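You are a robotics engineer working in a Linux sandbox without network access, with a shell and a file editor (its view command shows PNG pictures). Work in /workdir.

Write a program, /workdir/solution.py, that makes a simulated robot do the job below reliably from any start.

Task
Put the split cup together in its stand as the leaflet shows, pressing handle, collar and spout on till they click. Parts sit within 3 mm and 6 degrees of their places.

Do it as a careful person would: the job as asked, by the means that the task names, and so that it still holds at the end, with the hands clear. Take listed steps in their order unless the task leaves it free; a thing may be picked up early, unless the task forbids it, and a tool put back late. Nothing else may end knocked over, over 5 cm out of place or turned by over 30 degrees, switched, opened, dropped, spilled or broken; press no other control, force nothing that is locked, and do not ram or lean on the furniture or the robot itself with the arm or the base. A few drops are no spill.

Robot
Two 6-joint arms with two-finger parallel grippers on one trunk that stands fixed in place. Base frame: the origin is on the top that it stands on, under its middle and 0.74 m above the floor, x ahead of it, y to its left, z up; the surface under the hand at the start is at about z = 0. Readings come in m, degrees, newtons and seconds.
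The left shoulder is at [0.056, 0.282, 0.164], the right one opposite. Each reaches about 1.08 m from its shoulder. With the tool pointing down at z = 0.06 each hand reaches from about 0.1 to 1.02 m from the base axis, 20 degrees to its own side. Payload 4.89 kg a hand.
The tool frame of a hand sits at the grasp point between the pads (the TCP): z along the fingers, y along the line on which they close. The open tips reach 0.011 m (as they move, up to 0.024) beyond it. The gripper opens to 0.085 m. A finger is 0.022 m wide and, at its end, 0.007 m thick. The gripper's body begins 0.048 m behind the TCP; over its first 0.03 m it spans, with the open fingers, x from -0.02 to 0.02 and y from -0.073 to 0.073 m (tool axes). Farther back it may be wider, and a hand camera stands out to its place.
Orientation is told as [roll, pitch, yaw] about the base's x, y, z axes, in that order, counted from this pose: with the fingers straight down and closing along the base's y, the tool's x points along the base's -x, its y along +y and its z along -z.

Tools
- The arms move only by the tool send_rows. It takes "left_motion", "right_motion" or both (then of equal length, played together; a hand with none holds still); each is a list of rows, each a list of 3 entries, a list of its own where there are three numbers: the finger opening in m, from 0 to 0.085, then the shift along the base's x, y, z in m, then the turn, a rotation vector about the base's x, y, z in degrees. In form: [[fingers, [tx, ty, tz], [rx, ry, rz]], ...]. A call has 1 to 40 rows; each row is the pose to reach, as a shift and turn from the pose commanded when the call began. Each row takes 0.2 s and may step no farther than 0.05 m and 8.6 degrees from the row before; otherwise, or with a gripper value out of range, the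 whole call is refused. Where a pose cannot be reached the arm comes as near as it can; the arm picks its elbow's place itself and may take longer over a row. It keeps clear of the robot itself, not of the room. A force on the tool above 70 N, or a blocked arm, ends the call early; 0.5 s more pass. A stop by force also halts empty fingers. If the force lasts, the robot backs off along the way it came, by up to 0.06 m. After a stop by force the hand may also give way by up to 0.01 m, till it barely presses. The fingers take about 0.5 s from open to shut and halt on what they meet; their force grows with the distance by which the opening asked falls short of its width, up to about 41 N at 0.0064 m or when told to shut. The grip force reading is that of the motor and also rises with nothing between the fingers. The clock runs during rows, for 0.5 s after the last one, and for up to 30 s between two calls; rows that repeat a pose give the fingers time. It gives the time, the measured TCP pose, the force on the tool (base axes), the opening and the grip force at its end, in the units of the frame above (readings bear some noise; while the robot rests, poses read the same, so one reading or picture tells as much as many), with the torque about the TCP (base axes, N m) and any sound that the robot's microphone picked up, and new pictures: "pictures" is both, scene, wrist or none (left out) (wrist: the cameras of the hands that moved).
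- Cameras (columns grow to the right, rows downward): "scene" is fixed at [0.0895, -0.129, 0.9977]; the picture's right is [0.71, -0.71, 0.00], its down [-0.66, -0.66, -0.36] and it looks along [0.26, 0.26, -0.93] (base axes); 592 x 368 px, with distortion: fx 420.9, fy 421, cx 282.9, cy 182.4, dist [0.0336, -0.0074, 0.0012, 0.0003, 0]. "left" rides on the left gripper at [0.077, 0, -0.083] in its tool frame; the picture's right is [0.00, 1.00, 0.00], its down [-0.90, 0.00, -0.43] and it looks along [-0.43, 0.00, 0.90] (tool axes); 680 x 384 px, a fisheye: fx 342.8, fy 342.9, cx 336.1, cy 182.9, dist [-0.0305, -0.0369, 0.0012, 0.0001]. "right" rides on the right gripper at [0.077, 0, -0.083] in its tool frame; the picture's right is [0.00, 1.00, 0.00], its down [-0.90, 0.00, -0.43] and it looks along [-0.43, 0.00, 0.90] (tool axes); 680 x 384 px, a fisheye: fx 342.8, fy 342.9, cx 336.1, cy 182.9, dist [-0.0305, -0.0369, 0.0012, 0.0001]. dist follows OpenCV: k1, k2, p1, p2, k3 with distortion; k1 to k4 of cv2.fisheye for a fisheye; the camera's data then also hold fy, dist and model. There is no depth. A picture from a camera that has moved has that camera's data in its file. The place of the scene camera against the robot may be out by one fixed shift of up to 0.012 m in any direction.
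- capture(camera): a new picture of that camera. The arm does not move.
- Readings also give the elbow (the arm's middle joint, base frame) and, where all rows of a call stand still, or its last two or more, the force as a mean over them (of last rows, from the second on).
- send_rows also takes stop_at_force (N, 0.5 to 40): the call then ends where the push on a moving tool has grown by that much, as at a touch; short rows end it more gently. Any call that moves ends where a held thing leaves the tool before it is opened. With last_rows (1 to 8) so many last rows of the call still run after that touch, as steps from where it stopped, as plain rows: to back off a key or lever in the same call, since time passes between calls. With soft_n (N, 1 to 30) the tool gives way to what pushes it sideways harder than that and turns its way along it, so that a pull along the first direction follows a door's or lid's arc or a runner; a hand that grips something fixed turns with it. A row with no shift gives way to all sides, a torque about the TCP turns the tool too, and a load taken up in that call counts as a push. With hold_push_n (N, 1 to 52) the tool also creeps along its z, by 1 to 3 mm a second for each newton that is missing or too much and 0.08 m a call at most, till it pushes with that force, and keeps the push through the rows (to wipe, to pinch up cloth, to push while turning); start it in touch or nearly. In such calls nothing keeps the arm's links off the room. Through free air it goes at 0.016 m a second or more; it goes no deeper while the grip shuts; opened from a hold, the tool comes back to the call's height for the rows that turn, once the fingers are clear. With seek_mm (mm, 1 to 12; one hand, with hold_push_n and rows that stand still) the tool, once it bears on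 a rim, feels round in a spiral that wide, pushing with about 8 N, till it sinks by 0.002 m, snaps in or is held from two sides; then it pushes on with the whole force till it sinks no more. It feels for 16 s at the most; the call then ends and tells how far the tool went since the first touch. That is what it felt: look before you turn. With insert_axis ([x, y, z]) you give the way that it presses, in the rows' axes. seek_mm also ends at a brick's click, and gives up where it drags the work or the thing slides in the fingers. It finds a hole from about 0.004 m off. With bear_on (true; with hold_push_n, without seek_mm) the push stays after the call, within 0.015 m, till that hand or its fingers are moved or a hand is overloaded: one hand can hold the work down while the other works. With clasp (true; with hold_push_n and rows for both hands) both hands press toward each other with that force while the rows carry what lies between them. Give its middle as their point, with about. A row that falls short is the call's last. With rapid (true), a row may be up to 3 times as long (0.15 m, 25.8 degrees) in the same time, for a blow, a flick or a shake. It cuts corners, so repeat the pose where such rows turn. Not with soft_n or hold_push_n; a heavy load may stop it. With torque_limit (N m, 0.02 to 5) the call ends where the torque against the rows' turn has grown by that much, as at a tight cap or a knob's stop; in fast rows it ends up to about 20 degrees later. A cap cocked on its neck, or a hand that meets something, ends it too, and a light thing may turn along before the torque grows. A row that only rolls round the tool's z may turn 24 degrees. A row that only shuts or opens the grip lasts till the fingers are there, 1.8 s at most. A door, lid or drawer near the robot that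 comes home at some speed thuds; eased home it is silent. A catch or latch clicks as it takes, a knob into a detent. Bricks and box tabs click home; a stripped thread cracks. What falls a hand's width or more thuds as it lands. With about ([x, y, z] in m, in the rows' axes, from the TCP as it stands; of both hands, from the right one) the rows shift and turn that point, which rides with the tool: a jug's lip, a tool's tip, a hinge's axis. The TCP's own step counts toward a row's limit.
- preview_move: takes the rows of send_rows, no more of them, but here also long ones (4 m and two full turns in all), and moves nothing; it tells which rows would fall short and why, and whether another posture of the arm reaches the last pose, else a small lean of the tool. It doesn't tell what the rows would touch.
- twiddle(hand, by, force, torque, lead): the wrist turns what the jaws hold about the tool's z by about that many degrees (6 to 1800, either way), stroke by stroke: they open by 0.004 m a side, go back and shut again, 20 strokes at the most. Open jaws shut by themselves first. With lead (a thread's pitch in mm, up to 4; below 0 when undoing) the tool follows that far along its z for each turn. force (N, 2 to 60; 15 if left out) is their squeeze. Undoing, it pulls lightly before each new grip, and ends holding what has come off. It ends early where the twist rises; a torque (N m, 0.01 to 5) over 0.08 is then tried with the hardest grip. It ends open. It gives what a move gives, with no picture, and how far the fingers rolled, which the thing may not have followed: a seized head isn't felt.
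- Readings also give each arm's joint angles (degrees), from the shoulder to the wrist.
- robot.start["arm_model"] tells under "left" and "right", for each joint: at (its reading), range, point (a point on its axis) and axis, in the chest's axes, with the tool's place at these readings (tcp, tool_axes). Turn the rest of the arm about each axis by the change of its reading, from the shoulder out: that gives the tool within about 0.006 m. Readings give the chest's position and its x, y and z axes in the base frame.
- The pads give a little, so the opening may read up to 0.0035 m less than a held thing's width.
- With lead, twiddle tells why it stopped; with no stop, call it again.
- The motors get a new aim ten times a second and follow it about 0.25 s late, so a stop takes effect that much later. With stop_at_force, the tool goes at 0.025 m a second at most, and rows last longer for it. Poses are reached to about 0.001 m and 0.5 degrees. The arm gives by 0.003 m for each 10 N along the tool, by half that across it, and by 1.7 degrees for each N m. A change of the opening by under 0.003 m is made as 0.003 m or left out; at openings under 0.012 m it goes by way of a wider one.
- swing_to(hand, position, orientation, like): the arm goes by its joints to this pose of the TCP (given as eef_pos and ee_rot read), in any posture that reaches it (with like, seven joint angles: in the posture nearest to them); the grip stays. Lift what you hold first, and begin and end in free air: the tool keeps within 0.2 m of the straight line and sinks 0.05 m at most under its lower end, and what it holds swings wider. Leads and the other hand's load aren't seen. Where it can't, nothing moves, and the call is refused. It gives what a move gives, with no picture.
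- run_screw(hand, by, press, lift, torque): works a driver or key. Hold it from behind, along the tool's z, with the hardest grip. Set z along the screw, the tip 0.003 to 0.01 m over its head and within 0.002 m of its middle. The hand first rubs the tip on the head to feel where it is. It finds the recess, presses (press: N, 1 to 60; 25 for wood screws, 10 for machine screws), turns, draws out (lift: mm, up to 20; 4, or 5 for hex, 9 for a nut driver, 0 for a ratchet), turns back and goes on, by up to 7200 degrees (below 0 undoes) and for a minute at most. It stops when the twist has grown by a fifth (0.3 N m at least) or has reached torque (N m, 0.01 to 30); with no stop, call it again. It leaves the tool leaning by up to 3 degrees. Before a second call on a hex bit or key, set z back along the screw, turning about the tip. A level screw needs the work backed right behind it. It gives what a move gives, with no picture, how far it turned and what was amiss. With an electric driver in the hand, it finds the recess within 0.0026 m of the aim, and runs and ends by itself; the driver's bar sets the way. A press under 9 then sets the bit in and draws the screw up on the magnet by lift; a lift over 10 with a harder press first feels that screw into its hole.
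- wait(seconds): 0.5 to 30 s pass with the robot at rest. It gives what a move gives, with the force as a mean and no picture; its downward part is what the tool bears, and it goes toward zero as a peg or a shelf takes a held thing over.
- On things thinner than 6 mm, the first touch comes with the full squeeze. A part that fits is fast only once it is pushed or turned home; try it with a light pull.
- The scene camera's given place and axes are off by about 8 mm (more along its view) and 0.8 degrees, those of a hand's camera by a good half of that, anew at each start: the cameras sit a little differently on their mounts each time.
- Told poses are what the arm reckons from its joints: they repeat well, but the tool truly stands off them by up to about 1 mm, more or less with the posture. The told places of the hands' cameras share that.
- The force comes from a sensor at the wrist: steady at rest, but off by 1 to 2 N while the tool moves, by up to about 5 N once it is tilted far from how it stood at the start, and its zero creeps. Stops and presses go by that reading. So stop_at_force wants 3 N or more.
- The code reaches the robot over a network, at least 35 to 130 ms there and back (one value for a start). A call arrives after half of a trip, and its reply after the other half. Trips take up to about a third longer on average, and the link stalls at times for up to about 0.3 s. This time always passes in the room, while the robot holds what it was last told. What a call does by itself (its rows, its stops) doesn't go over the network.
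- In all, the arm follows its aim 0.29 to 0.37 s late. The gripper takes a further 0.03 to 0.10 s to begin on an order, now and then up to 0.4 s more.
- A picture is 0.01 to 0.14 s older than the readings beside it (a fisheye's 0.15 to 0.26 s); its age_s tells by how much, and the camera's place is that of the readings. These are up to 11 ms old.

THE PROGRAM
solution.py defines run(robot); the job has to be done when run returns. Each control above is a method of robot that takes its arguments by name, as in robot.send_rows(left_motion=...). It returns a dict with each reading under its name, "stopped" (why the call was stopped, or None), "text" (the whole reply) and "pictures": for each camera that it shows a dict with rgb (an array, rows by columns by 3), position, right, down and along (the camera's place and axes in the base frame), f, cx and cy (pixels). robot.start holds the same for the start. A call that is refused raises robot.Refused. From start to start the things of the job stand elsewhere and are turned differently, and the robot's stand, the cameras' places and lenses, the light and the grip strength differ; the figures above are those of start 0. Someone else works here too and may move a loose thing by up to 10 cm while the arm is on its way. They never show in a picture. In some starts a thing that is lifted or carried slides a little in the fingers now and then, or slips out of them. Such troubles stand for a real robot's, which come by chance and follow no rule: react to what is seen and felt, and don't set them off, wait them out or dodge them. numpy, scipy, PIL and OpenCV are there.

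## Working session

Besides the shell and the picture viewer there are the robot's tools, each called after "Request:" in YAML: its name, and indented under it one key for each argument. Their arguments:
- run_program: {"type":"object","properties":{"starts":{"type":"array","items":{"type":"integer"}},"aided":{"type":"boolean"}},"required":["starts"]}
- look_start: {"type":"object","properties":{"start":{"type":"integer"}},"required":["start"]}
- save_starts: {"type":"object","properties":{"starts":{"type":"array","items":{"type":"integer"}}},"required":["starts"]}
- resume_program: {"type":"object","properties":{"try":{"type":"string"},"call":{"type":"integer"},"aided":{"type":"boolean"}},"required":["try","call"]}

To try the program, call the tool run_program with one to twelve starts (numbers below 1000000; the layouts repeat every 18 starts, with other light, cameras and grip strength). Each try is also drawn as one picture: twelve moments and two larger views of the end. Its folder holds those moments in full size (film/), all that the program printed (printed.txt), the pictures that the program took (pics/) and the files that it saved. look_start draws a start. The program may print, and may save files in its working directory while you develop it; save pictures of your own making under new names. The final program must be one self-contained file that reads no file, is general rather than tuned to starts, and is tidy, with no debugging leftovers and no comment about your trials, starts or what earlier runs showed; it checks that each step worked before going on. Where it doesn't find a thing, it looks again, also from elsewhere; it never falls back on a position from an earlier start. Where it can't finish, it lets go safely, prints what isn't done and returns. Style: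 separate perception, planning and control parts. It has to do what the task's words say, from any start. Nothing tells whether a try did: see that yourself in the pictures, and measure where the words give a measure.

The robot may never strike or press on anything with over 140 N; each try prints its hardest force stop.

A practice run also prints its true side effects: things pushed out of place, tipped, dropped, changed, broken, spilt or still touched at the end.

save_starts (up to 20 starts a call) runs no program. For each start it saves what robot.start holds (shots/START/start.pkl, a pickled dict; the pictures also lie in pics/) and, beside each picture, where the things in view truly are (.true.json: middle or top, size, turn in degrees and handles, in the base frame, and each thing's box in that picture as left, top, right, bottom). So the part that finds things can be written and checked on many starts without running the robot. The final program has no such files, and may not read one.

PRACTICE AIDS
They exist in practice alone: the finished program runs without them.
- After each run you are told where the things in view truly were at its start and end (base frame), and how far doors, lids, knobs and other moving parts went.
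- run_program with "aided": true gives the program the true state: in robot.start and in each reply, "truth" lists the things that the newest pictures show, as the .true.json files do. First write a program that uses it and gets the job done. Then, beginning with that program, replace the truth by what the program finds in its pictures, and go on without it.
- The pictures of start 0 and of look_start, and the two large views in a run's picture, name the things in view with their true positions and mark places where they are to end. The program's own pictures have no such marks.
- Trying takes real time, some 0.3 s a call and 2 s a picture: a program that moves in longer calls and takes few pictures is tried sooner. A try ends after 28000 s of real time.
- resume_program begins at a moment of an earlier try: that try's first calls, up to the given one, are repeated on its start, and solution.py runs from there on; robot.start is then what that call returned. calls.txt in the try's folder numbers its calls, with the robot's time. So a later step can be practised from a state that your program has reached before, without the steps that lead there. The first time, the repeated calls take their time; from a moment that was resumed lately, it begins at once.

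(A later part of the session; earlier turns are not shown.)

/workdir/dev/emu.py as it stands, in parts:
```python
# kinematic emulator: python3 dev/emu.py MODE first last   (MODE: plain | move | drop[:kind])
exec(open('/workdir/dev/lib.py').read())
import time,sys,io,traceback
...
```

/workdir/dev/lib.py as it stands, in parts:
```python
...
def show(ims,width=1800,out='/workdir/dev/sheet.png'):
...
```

```bash
cd /workdir; cat > /tmp/v.py <<'E'
exec(open('/workdir/dev/lib.py').read())
ims=[]
for d,ns in (('166',('269_left','281_left','291_left')),('193',('284_left','301_left','311_left')),('192',('259_left','260_right','263_left'))):
    for n in ns:
        im=cv2.imread(f'runs/043_start{d}/pics/{n}.png'); im=cv2.resize(im,None,fx=.76,fy=.76,interpolation=cv2.INTER_AREA); cv2.putText(im,d+' '+n,(3,16),0,.55,(255,255,0),2); ims.append(im)
show(ims,1560)
E
python3 /tmp/v.py
```

```text
(no output)
```

View /workdir/dev/sheet.png

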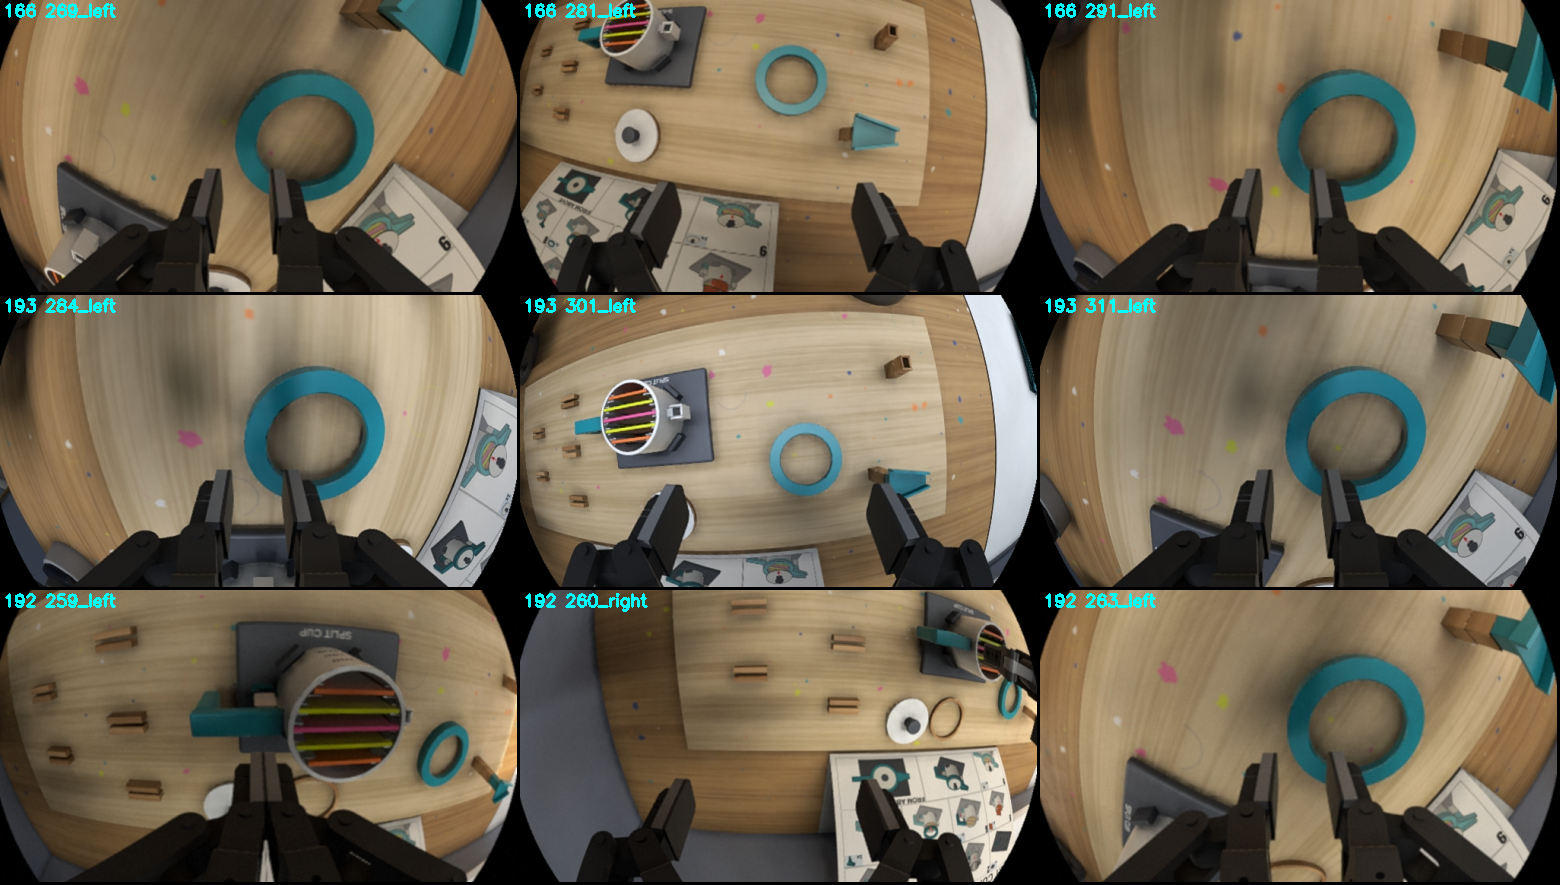

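Request:
run_program:
  starts: [168,169,170,171,172,173,210,211,212,213,214,215]

```text
start 168: the program ran to its end; ended at 745 s after 352 calls; force stops 0; side effects: none; picture: runs/044_start168/film.png
truly, at the start (base frame, m): split cup middle [0.253, 0.259, 0.049], turned 177.0 degrees; long divider middle [0.284, -0.14, 0.047], turned -90.0 degrees; medium divider middle [0.374, -0.14, 0.047], turned -90.0 degrees; medium divider middle [0.464, -0.14, 0.047], turned -90.0 degrees; short divider middle [0.329, -0.27, 0.047], turned -90.0 degrees; short divider middle [0.419, -0.27, 0.047], turned -90.0 degrees; dust lid middle [0.483, 0.06, 0.026], turned -90.0 degrees; cup handle middle [0.195, 0.149, 0.018], turned 51.0 degrees; cup collar middle [0.433, 0.272, 0.017], turned 150.0 degrees; cup spout middle [0.448, 0.37, 0.076], turned -90.0 degrees; split cup leaflet middle [0.648, 0.06, 0.133], turned -90.0 degrees; cup stand middle [0.343, 0.06, 0.026], turned -90.0 degrees; split cup board middle [0.373, 0.06, 0.033], turned -90.0 degrees
truly, at the end (base frame, m): split cup middle [0.344, 0.059, 0.063], turned -90.0 degrees; dust lid middle [0.343, 0.059, 0.12], turned -90.0 degrees; cup handle middle [0.342, -0.017, 0.065], turned -93.0 degrees; cup collar middle [0.344, 0.059, 0.103], turned 149.0 degrees; cup spout middle [0.345, 0.125, 0.094], turned -92.0 degrees; cup stand middle [0.344, 0.06, 0.026], turned -90.0 degrees; split cup board middle [0.373, 0.06, 0.033], turned -90.0 degrees; split cup leaflet middle [0.648, 0.06, 0.133], turned -90.0 degrees
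The cup is put together.

start 169: the program ran to its end; ended at 750 s after 351 calls; force stops 0; side effects: none; picture: runs/044_start169/film.png
truly, at the start (base frame, m): split cup middle [0.178, 0.159, 0.049], turned -101.0 degrees; long divider middle [0.235, -0.24, 0.047], turned -90.0 degrees; medium divider middle [0.325, -0.24, 0.047], turned -90.0 degrees; medium divider middle [0.415, -0.24, 0.047], turned -90.0 degrees; short divider middle [0.28, -0.37, 0.047], turned -90.0 degrees; short divider middle [0.37, -0.37, 0.047], turned -90.0 degrees; dust lid middle [0.437, -0.14, 0.025], turned 94.0 degrees; cup handle middle [0.286, 0.215, 0.018], turned 161.0 degrees; cup collar middle [0.41, 0.135, 0.017], turned 100.0 degrees; cup spout middle [0.398, 0.27, 0.076], turned -90.0 degrees; split cup leaflet middle [0.598, -0.04, 0.133], turned -90.0 degrees; split cup board middle [0.323, -0.04, 0.033], turned -90.0 degrees; cup stand middle [0.293, -0.04, 0.026], turned -90.0 degrees
truly, at the end (base frame, m): split cup middle [0.293, -0.041, 0.063], turned -90.0 degrees; dust lid middle [0.294, -0.041, 0.12], turned 92.0 degrees; cup handle middle [0.293, -0.117, 0.065], turned -90.0 degrees; cup collar middle [0.293, -0.041, 0.103], turned 98.0 degrees; cup spout middle [0.293, 0.025, 0.094], turned -90.0 degrees; split cup leaflet middle [0.598, -0.04, 0.133], turned -90.0 degrees; split cup board middle [0.323, -0.04, 0.033], turned -90.0 degrees; cup stand middle [0.293, -0.04, 0.026], turned -90.0 degrees
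The cup is put together.

start 170: the program ran to its end; ended at 671 s after 328 calls; force stops 0; side effects: none; picture: runs/044_start170/film.png
truly, at the start (base frame, m): split cup middle [0.304, 0.463, 0.049], turned -170.0 degrees; long divider middle [0.284, -0.14, 0.047], turned -90.0 degrees; medium divider middle [0.374, -0.14, 0.047], turned -90.0 degrees; medium divider middle [0.464, -0.14, 0.047], turned -90.0 degrees; short divider middle [0.329, -0.27, 0.047], turned -90.0 degrees; short divider middle [0.419, -0.27, 0.047], turned -90.0 degrees; dust lid middle [0.483, 0.06, 0.026], turned -90.0 degrees; cup handle middle [0.216, 0.216, 0.017], turned -90.0 degrees; cup collar middle [0.435, 0.221, 0.017], turned -16.0 degrees; cup spout middle [0.448, 0.37, 0.076], turned -90.0 degrees; split cup leaflet middle [0.648, 0.06, 0.133], turned -90.0 degrees; split cup board middle [0.373, 0.06, 0.033], turned -90.0 degrees; cup stand middle [0.343, 0.06, 0.026], turned -90.0 degrees
truly, at the end (base frame, m): split cup middle [0.343, 0.06, 0.063], turned -90.0 degrees; dust lid middle [0.343, 0.06, 0.12], turned -90.0 degrees; cup handle middle [0.343, -0.017, 0.065], turned -91.0 degrees; cup collar middle [0.343, 0.06, 0.103], turned -16.0 degrees; cup spout middle [0.344, 0.126, 0.094], turned -90.0 degrees; cup stand middle [0.343, 0.06, 0.026], turned -90.0 degrees; split cup board middle [0.373, 0.06, 0.033], turned -90.0 degrees; split cup leaflet middle [0.648, 0.06, 0.133], turned -90.0 degrees
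The cup is put together.

start 171: the program ran to its end; ended at 1038 s after 446 calls; force stops 0; side effects: none; picture: runs/044_start171/film.png
truly, at the start (base frame, m): split cup middle [0.181, 0.211, 0.046], turned 6.0 degrees; long divider middle [0.285, -0.19, 0.047], turned -90.0 degrees; medium divider middle [0.375, -0.19, 0.047], turned -90.0 degrees; medium divider middle [0.465, -0.19, 0.047], turned -90.0 degrees; short divider middle [0.33, -0.32, 0.047], turned -90.0 degrees; short divider middle [0.42, -0.32, 0.047], turned -90.0 degrees; dust lid middle [0.494, -0.083, 0.025], turned -178.0 degrees; cup handle middle [0.229, 0.304, 0.018], turned -158.0 degrees; cup collar middle [0.448, 0.195, 0.017], turned -90.0 degrees; cup spout middle [0.448, 0.32, 0.076], turned -90.0 degrees; split cup leaflet middle [0.648, 0.01, 0.133], turned -90.0 degrees; split cup board middle [0.373, 0.01, 0.033], turned -90.0 degrees; cup stand middle [0.343, 0.01, 0.026], turned -90.0 degrees
truly, at the end (base frame, m): split cup middle [0.343, 0.01, 0.063], turned -90.0 degrees; dust lid middle [0.343, 0.009, 0.12], turned 151.0 degrees; cup handle middle [0.343, -0.067, 0.065], turned -90.0 degrees; cup collar middle [0.343, 0.01, 0.103], turned -89.0 degrees; cup spout middle [0.343, 0.076, 0.094], turned -89.0 degrees; cup stand middle [0.343, 0.01, 0.026], turned -90.0 degrees; split cup board middle [0.373, 0.01, 0.033], turned -90.0 degrees; split cup leaflet middle [0.648, 0.01, 0.133], turned -90.0 degrees
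Trying again, as the cup is not seen where it was.
Trying again, as the part slipped out of the fingers.
Trying again, as the part slipped out of the fingers.
Trying again, as the part slipped out of the fingers.
The cup is put together.

start 172: the program ran to its end; ended at 775 s after 364 calls; force stops 0; side effects: none; picture: runs/044_start172/film.png
truly, at the start (base frame, m): split cup middle [0.267, 0.305, 0.049], turned 168.0 degrees; long divider middle [0.284, -0.19, 0.047], turned -90.0 degrees; medium divider middle [0.374, -0.19, 0.047], turned -90.0 degrees; medium divider middle [0.464, -0.19, 0.047], turned -90.0 degrees; short divider middle [0.329, -0.32, 0.047], turned -90.0 degrees; short divider middle [0.419, -0.32, 0.047], turned -90.0 degrees; dust lid middle [0.483, 0.01, 0.026], turned -90.0 degrees; cup handle middle [0.18, 0.218, 0.015], turned 168.0 degrees; cup collar middle [0.475, 0.23, 0.017], turned -16.0 degrees; cup spout middle [0.448, 0.32, 0.076], turned -90.0 degrees; split cup leaflet middle [0.648, 0.01, 0.133], turned -90.0 degrees; cup stand middle [0.343, 0.01, 0.026], turned -90.0 degrees; split cup board middle [0.373, 0.01, 0.033], turned -90.0 degrees
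truly, at the end (base frame, m): split cup middle [0.343, 0.009, 0.063], turned -90.0 degrees; dust lid middle [0.343, 0.009, 0.12], turned -91.0 degrees; cup handle middle [0.343, -0.068, 0.065], turned -90.0 degrees; cup collar middle [0.343, 0.009, 0.103], turned -15.0 degrees; cup spout middle [0.343, 0.075, 0.094], turned -91.0 degrees; cup stand middle [0.343, 0.009, 0.026], turned -90.0 degrees; split cup board middle [0.373, 0.01, 0.033], turned -90.0 degrees; split cup leaflet middle [0.648, 0.01, 0.133], turned -90.0 degrees
Trying again, as the part slipped out of the fingers.
The cup is put together.

start 173: the program ran to its end; ended at 675 s after 325 calls; force stops 0; side effects: none; picture: runs/044_start173/film.png
truly, at the start (base frame, m): split cup middle [0.281, 0.31, 0.049], turned -93.0 degrees; long divider middle [0.234, -0.14, 0.047], turned -90.0 degrees; medium divider middle [0.324, -0.14, 0.047], turned -90.0 degrees; medium divider middle [0.414, -0.14, 0.047], turned -90.0 degrees; short divider middle [0.279, -0.27, 0.047], turned -90.0 degrees; short divider middle [0.369, -0.27, 0.047], turned -90.0 degrees; dust lid middle [0.441, -0.035, 0.025], turned 179.0 degrees; cup handle middle [0.169, 0.286, 0.018], turned 80.0 degrees; cup collar middle [0.408, 0.266, 0.017], turned 17.0 degrees; cup spout middle [0.398, 0.37, 0.076], turned -90.0 degrees; split cup leaflet middle [0.598, 0.06, 0.133], turned -90.0 degrees; split cup board middle [0.323, 0.06, 0.033], turned -90.0 degrees; cup stand middle [0.293, 0.06, 0.026], turned -90.0 degrees
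truly, at the end (base frame, m): split cup middle [0.293, 0.06, 0.063], turned -89.0 degrees; dust lid middle [0.293, 0.059, 0.12], turned 179.0 degrees; cup handle middle [0.294, -0.017, 0.065], turned -88.0 degrees; cup collar middle [0.293, 0.06, 0.103], turned 18.0 degrees; cup spout middle [0.292, 0.126, 0.094], turned -90.0 degrees; split cup leaflet middle [0.598, 0.06, 0.133], turned -90.0 degrees; cup stand middle [0.293, 0.06, 0.026], turned -90.0 degrees; split cup board middle [0.323, 0.06, 0.033], turned -90.0 degrees
The cup is put together.

start 210: the program ran to its end; ended at 686 s after 321 calls; force stops 0; side effects: none; picture: runs/044_start210/film.png
truly, at the start (base frame, m): split cup middle [0.246, 0.289, 0.049], turned -36.0 degrees; long divider middle [0.284, -0.19, 0.047], turned -90.0 degrees; medium divider middle [0.374, -0.19, 0.047], turned -90.0 degrees; medium divider middle [0.464, -0.19, 0.047], turned -90.0 degrees; short divider middle [0.329, -0.32, 0.047], turned -90.0 degrees; short divider middle [0.419, -0.32, 0.047], turned -90.0 degrees; dust lid middle [0.487, -0.077, 0.025], turned -7.0 degrees; cup handle middle [0.212, 0.117, 0.018], turned -42.0 degrees; cup collar middle [0.425, 0.206, 0.017], turned -163.0 degrees; cup spout middle [0.448, 0.32, 0.076], turned -90.0 degrees; split cup leaflet middle [0.648, 0.01, 0.133], turned -90.0 degrees; split cup board middle [0.373, 0.01, 0.033], turned -90.0 degrees; cup stand middle [0.343, 0.01, 0.026], turned -90.0 degrees
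truly, at the end (base frame, m): split cup middle [0.343, 0.009, 0.063], turned -91.0 degrees; dust lid middle [0.344, 0.009, 0.12], turned -8.0 degrees; cup handle middle [0.343, -0.067, 0.065], turned -90.0 degrees; cup collar middle [0.343, 0.009, 0.103], turned -162.0 degrees; cup spout middle [0.344, 0.075, 0.094], turned -91.0 degrees; cup stand middle [0.343, 0.009, 0.026], turned -90.0 degrees; split cup board middle [0.373, 0.01, 0.033], turned -90.0 degrees; split cup leaflet middle [0.648, 0.01, 0.133], turned -90.0 degrees
The cup is put together.

start 211: the program ran to its end; ended at 750 s after 350 calls; force stops 0; side effects: none; picture: runs/044_start211/film.png
truly, at the start (base frame, m): split cup middle [0.134, 0.21, 0.046], turned 101.0 degrees; long divider middle [0.234, -0.14, 0.047], turned -90.0 degrees; medium divider middle [0.324, -0.14, 0.047], turned -90.0 degrees; medium divider middle [0.414, -0.14, 0.047], turned -90.0 degrees; short divider middle [0.279, -0.27, 0.047], turned -90.0 degrees; short divider middle [0.369, -0.27, 0.047], turned -90.0 degrees; dust lid middle [0.433, 0.06, 0.026], turned -90.0 degrees; cup handle middle [0.188, 0.429, 0.018], turned -26.0 degrees; cup collar middle [0.328, 0.226, 0.017], turned 132.0 degrees; cup spout middle [0.398, 0.37, 0.076], turned -90.0 degrees; split cup leaflet middle [0.598, 0.06, 0.133], turned -90.0 degrees; split cup board middle [0.323, 0.06, 0.033], turned -90.0 degrees; cup stand middle [0.293, 0.06, 0.026], turned -90.0 degrees
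truly, at the end (base frame, m): split cup middle [0.293, 0.059, 0.063], turned -90.0 degrees; dust lid middle [0.293, 0.059, 0.12], turned -90.0 degrees; cup handle middle [0.294, -0.017, 0.065], turned -90.0 degrees; cup collar middle [0.293, 0.059, 0.103], turned 133.0 degrees; cup spout middle [0.293, 0.125, 0.094], turned -90.0 degrees; split cup leaflet middle [0.598, 0.06, 0.133], turned -90.0 degrees; cup stand middle [0.293, 0.06, 0.026], turned -90.0 degrees; split cup board middle [0.323, 0.06, 0.033], turned -90.0 degrees
The cup is put together.

start 212: the program ran to its end; ended at 685 s after 330 calls; force stops 0; side effects: none; picture: runs/044_start212/film.png
truly, at the start (base frame, m): split cup middle [0.185, 0.159, 0.047], turned -94.0 degrees; long divider middle [0.285, -0.19, 0.047], turned -90.0 degrees; medium divider middle [0.375, -0.19, 0.047], turned -90.0 degrees; medium divider middle [0.465, -0.19, 0.047], turned -90.0 degrees; short divider middle [0.33, -0.32, 0.047], turned -90.0 degrees; short divider middle [0.42, -0.32, 0.047], turned -90.0 degrees; dust lid middle [0.483, 0.01, 0.026], turned -90.0 degrees; cup handle middle [0.224, 0.395, 0.018], turned 69.0 degrees; cup collar middle [0.468, 0.177, 0.017], turned -95.0 degrees; cup spout middle [0.448, 0.32, 0.076], turned -90.0 degrees; split cup leaflet middle [0.648, 0.01, 0.133], turned -90.0 degrees; split cup board middle [0.373, 0.01, 0.033], turned -90.0 degrees; cup stand middle [0.343, 0.01, 0.026], turned -90.0 degrees
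truly, at the end (base frame, m): split cup middle [0.343, 0.009, 0.063], turned -90.0 degrees; dust lid middle [0.343, 0.009, 0.12], turned -88.0 degrees; cup handle middle [0.344, -0.067, 0.065], turned -89.0 degrees; cup collar middle [0.343, 0.009, 0.103], turned -95.0 degrees; cup spout middle [0.343, 0.075, 0.094], turned -90.0 degrees; cup stand middle [0.343, 0.01, 0.026], turned -90.0 degrees; split cup board middle [0.373, 0.01, 0.033], turned -90.0 degrees; split cup leaflet middle [0.648, 0.01, 0.133], turned -90.0 degrees
The cup is put together.

start 213: the program ran to its end; ended at 825 s after 368 calls; force stops 0; side effects: none; picture: runs/044_start213/film.png
truly, at the start (base frame, m): split cup middle [0.208, 0.261, 0.049], turned 10.0 degrees; long divider middle [0.234, -0.14, 0.047], turned -90.0 degrees; medium divider middle [0.324, -0.14, 0.047], turned -90.0 degrees; medium divider middle [0.414, -0.14, 0.047], turned -90.0 degrees; short divider middle [0.279, -0.27, 0.047], turned -90.0 degrees; short divider middle [0.369, -0.27, 0.047], turned -90.0 degrees; dust lid middle [0.433, 0.06, 0.026], turned -90.0 degrees; cup handle middle [0.167, 0.376, 0.018], turned -4.0 degrees; cup collar middle [0.413, 0.271, 0.017], turned -154.0 degrees; cup spout middle [0.398, 0.37, 0.076], turned -90.0 degrees; split cup leaflet middle [0.598, 0.06, 0.133], turned -90.0 degrees; split cup board middle [0.323, 0.06, 0.033], turned -90.0 degrees; cup stand middle [0.293, 0.06, 0.026], turned -90.0 degrees
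truly, at the end (base frame, m): split cup middle [0.293, 0.059, 0.063], turned -90.0 degrees; dust lid middle [0.293, 0.059, 0.12], turned -90.0 degrees; cup handle middle [0.293, -0.017, 0.065], turned -90.0 degrees; cup collar middle [0.293, 0.059, 0.103], turned -155.0 degrees; cup spout middle [0.294, 0.125, 0.094], turned -90.0 degrees; split cup leaflet middle [0.598, 0.06, 0.133], turned -90.0 degrees; cup stand middle [0.293, 0.06, 0.026], turned -90.0 degrees; split cup board middle [0.323, 0.06, 0.033], turned -90.0 degrees
Trying again, as the part slipped out of the fingers.
The cup is put together.

start 214: the program ran to its end; ended at 752 s after 355 calls; force stops 0; side effects: none; picture: runs/044_start214/film.png
truly, at the start (base frame, m): split cup middle [0.192, 0.229, 0.049], turned -51.0 degrees; long divider middle [0.234, -0.14, 0.047], turned -90.0 degrees; medium divider middle [0.324, -0.14, 0.047], turned -90.0 degrees; medium divider middle [0.414, -0.14, 0.047], turned -90.0 degrees; short divider middle [0.279, -0.27, 0.047], turned -90.0 degrees; short divider middle [0.369, -0.27, 0.047], turned -90.0 degrees; dust lid middle [0.433, 0.06, 0.026], turned -90.0 degrees; cup handle middle [0.255, 0.376, 0.018], turned -22.0 degrees; cup collar middle [0.39, 0.236, 0.017], turned -48.0 degrees; cup spout middle [0.398, 0.37, 0.076], turned -90.0 degrees; split cup leaflet middle [0.6, 0.058, 0.133], turned -90.0 degrees; split cup board middle [0.323, 0.06, 0.033], turned -90.0 degrees; cup stand middle [0.293, 0.06, 0.026], turned -90.0 degrees
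truly, at the end (base frame, m): split cup middle [0.292, 0.06, 0.063], turned -90.0 degrees; dust lid middle [0.292, 0.059, 0.12], turned -91.0 degrees; cup handle middle [0.292, -0.017, 0.065], turned -90.0 degrees; cup collar middle [0.292, 0.06, 0.103], turned -47.0 degrees; cup spout middle [0.293, 0.126, 0.094], turned -92.0 degrees; split cup leaflet middle [0.6, 0.058, 0.133], turned -90.0 degrees; cup stand middle [0.292, 0.06, 0.026], turned -90.0 degrees; split cup board middle [0.323, 0.06, 0.033], turned -90.0 degrees
Trying again, as the fingers did not get hold of the handle.
The cup is put together.

start 215: the program ran to its end; ended at 652 s after 319 calls; force stops 0; side effects: none; picture: runs/044_start215/film.png
truly, at the start (base frame, m): split cup middle [0.215, 0.181, 0.049], turned -141.0 degrees; long divider middle [0.284, -0.19, 0.047], turned -90.0 degrees; medium divider middle [0.374, -0.19, 0.047], turned -90.0 degrees; medium divider middle [0.464, -0.19, 0.047], turned -90.0 degrees; short divider middle [0.329, -0.32, 0.047], turned -90.0 degrees; short divider middle [0.419, -0.32, 0.047], turned -90.0 degrees; dust lid middle [0.483, 0.01, 0.026], turned -90.0 degrees; cup handle middle [0.288, 0.298, 0.018], turned 32.0 degrees; cup collar middle [0.456, 0.217, 0.017], turned 39.0 degrees; cup spout middle [0.448, 0.32, 0.076], turned -90.0 degrees; split cup leaflet middle [0.65, -0.054, 0.133], turned -90.0 degrees; split cup board middle [0.373, 0.01, 0.033], turned -90.0 degrees; cup stand middle [0.343, 0.01, 0.026], turned -90.0 degrees
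truly, at the end (base frame, m): split cup middle [0.343, 0.009, 0.063], turned -89.0 degrees; dust lid middle [0.343, 0.009, 0.12], turned -90.0 degrees; cup handle middle [0.343, -0.067, 0.065], turned -91.0 degrees; cup collar middle [0.343, 0.009, 0.103], turned 40.0 degrees; cup spout middle [0.342, 0.075, 0.094], turned -90.0 degrees; split cup leaflet middle [0.65, -0.054, 0.133], turned -90.0 degrees; cup stand middle [0.343, 0.01, 0.026], turned -90.0 degrees; split cup board middle [0.373, 0.01, 0.033], turned -90.0 degrees
The cup is put together.
```

```bash
cd /workdir; python3 dev/inside.py 044; cmp solution.py dev/solution_043.py && cmp solution.py runs/044_start215/solution.py && echo same; grep -h "" runs/04[34]_*/printed.txt | sort | uniq -c; grep -l slipped runs/04[34]_*/printed.txt
```

```text
same
     24 The cup is put together.
      2 Trying again, as the cup is not seen where it was.
      2 Trying again, as the fingers did not get hold of the collar.
      1 Trying again, as the fingers did not get hold of the handle.
      1 Trying again, as the handle is not seen where it was.
      7 Trying again, as the part slipped out of the fingers.
runs/043_start167/printed.txt
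runs/043_start192/printed.txt
runs/044_start171/printed.txt
runs/044_start172/printed.txt
runs/044_start213/printed.txt
```

View /workdir/dev/sheet.png

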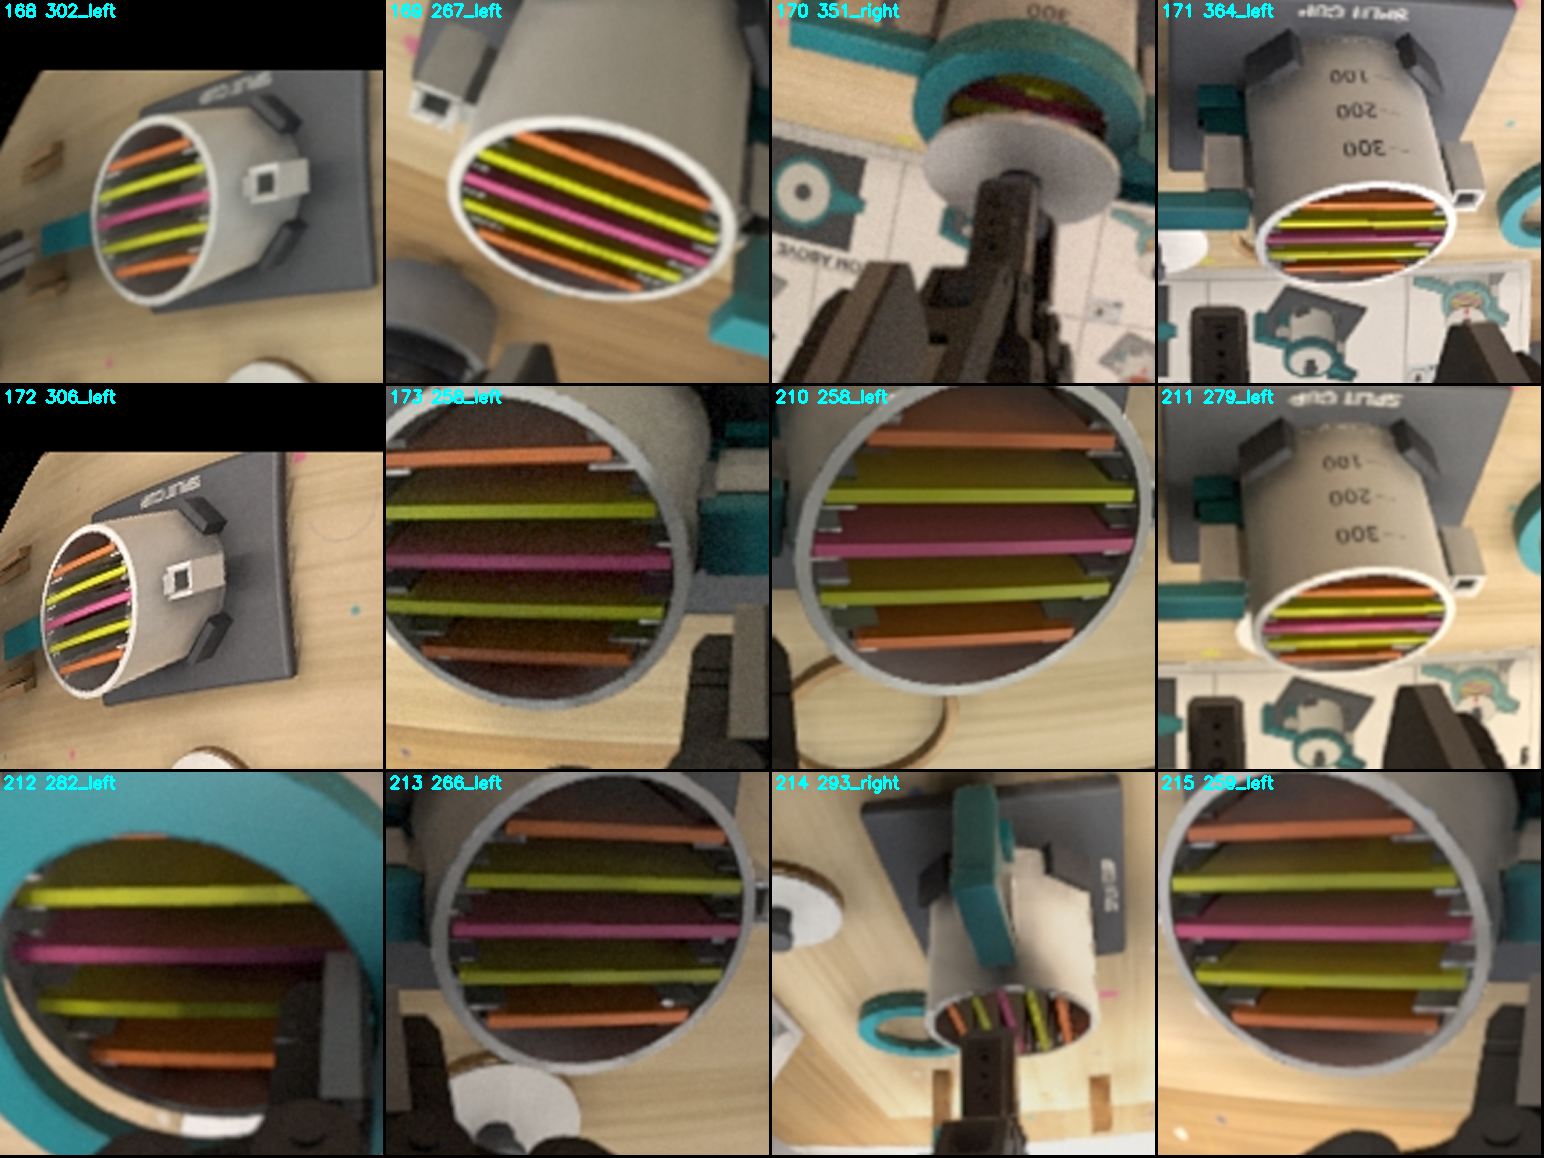

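View /workdir/runs/044_start171/film.png

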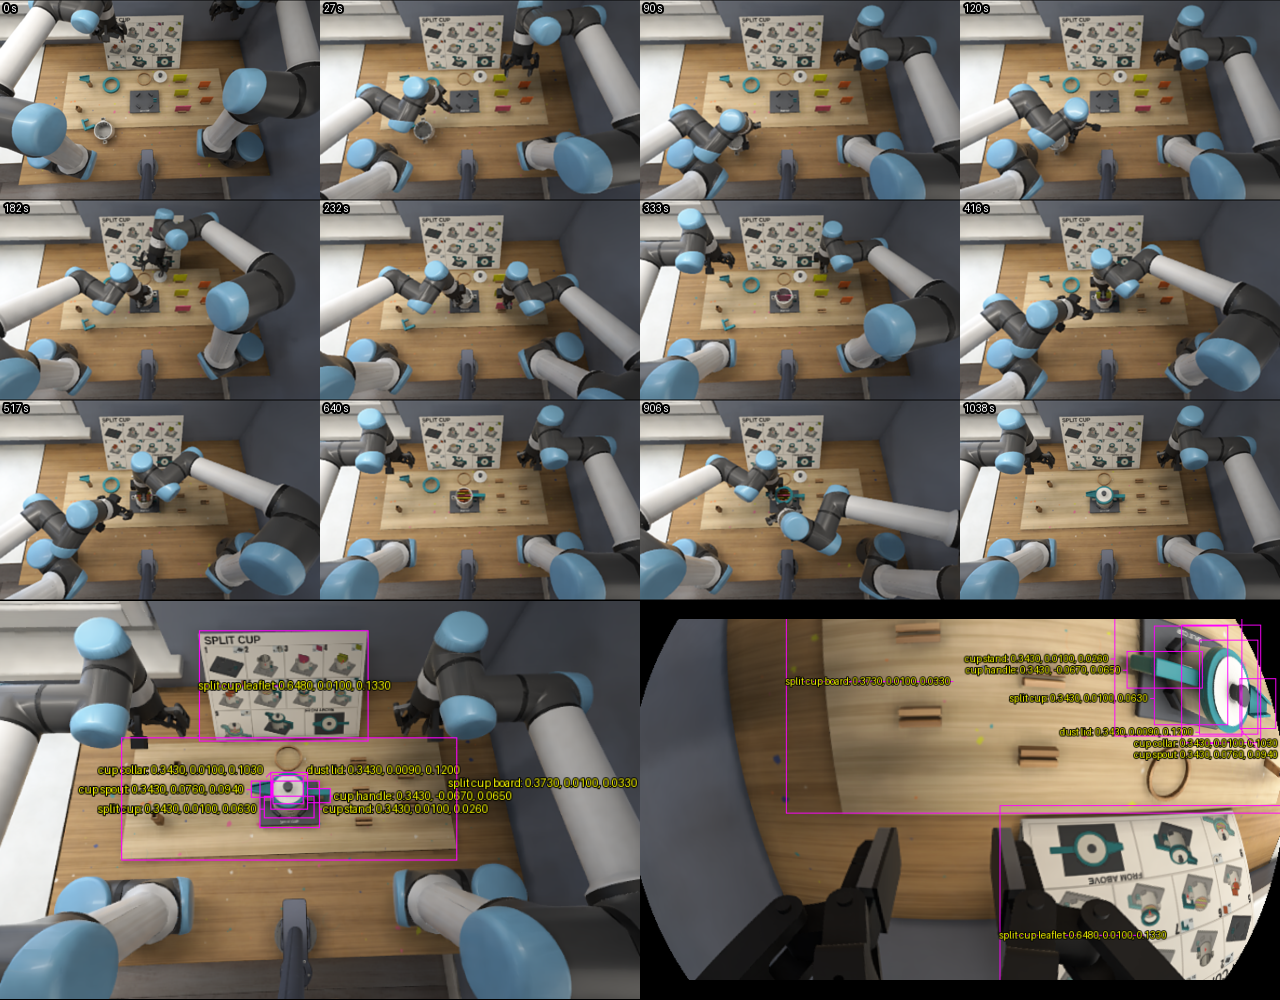

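```bash
cd /workdir; cat > /tmp/v.py <<'E'
exec(open('/workdir/dev/lib.py').read())
F=sorted(glob.glob('runs/044_start170/pics/*_left.png')+glob.glob('runs/044_start170/pics/*_right.png'),key=lambda f:int(os.path.basename(f).split('_')[0]))
ims=[]
for f in [f for f in F if 235<int(os.path.basename(f).split('_')[0])<290][:6]:
    im=cv2.imread(f); im=(255*(im/255.)**.8).astype(np.uint8); cv2.putText(im,os.path.basename(f),(3,16),0,.55,(255,255,0),2); ims.append(im)
show(ims,1400)
E
python3 /tmp/v.py; grep -nE "#" solution.py | grep -vE "# ={5,}|# ----" | cut -c1-150
```

```text
26:# Geometry: poses are 4 x 4 matrices, lengths are in m and angles in degrees
237:# The kit and the gripper. Each part's frame has z up as it is when assembled; the x of
238:# stand and cup points to the handle. Numbers are in mm.
297:# The board with its holders, in the frame of the stand as it is set out on it.
306:# What bounds the working space round the board: the table, the leaflet, two walls and a sill.
314:# The bracket and pole that carry the scene camera, in the base frame.
368:# Perception, part 1: pictures, and fitting the parts' edges to them
660:# Perception, part 2: finding a part anywhere in the pictures
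897:# Perception, part 3: what is known of the scene
1045:# Planning, part 1: the arms' kinematics and bulk
1137:# Planning, part 2: the leaflet's steps, and the ways to hold and press each part
1143:    mate: str               # what takes the part
1144:    seats: list             # where it may end in the mate's frame; all of them look the same
1145:    entry: float            # the height over its seat at which it first meets what takes it
1146:    let_go: float = 0.0     # the height from which it slides home by itself
1198:    pose: np.ndarray        # the tool in the part's frame
1309:# Planning, part 3: postures, routes, grasps and viewpoints that keep clear of things
1696:# Control: turning poses into rows, and reading the robot
1848:# The job
```

View /workdir/dev/sheet.png

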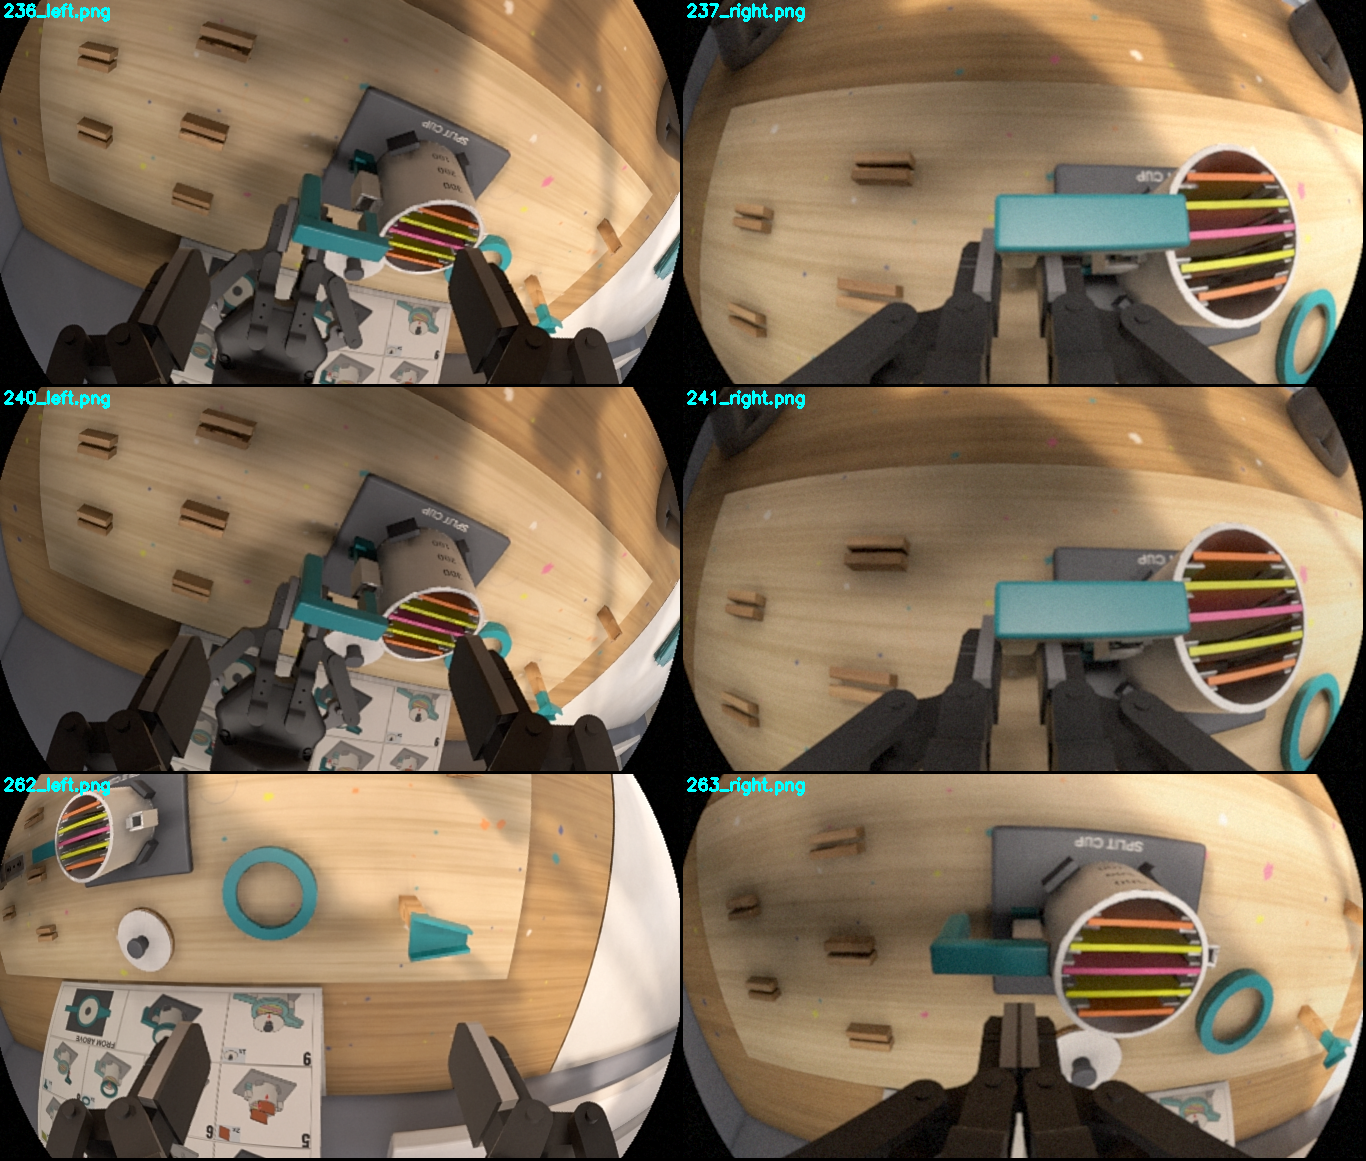

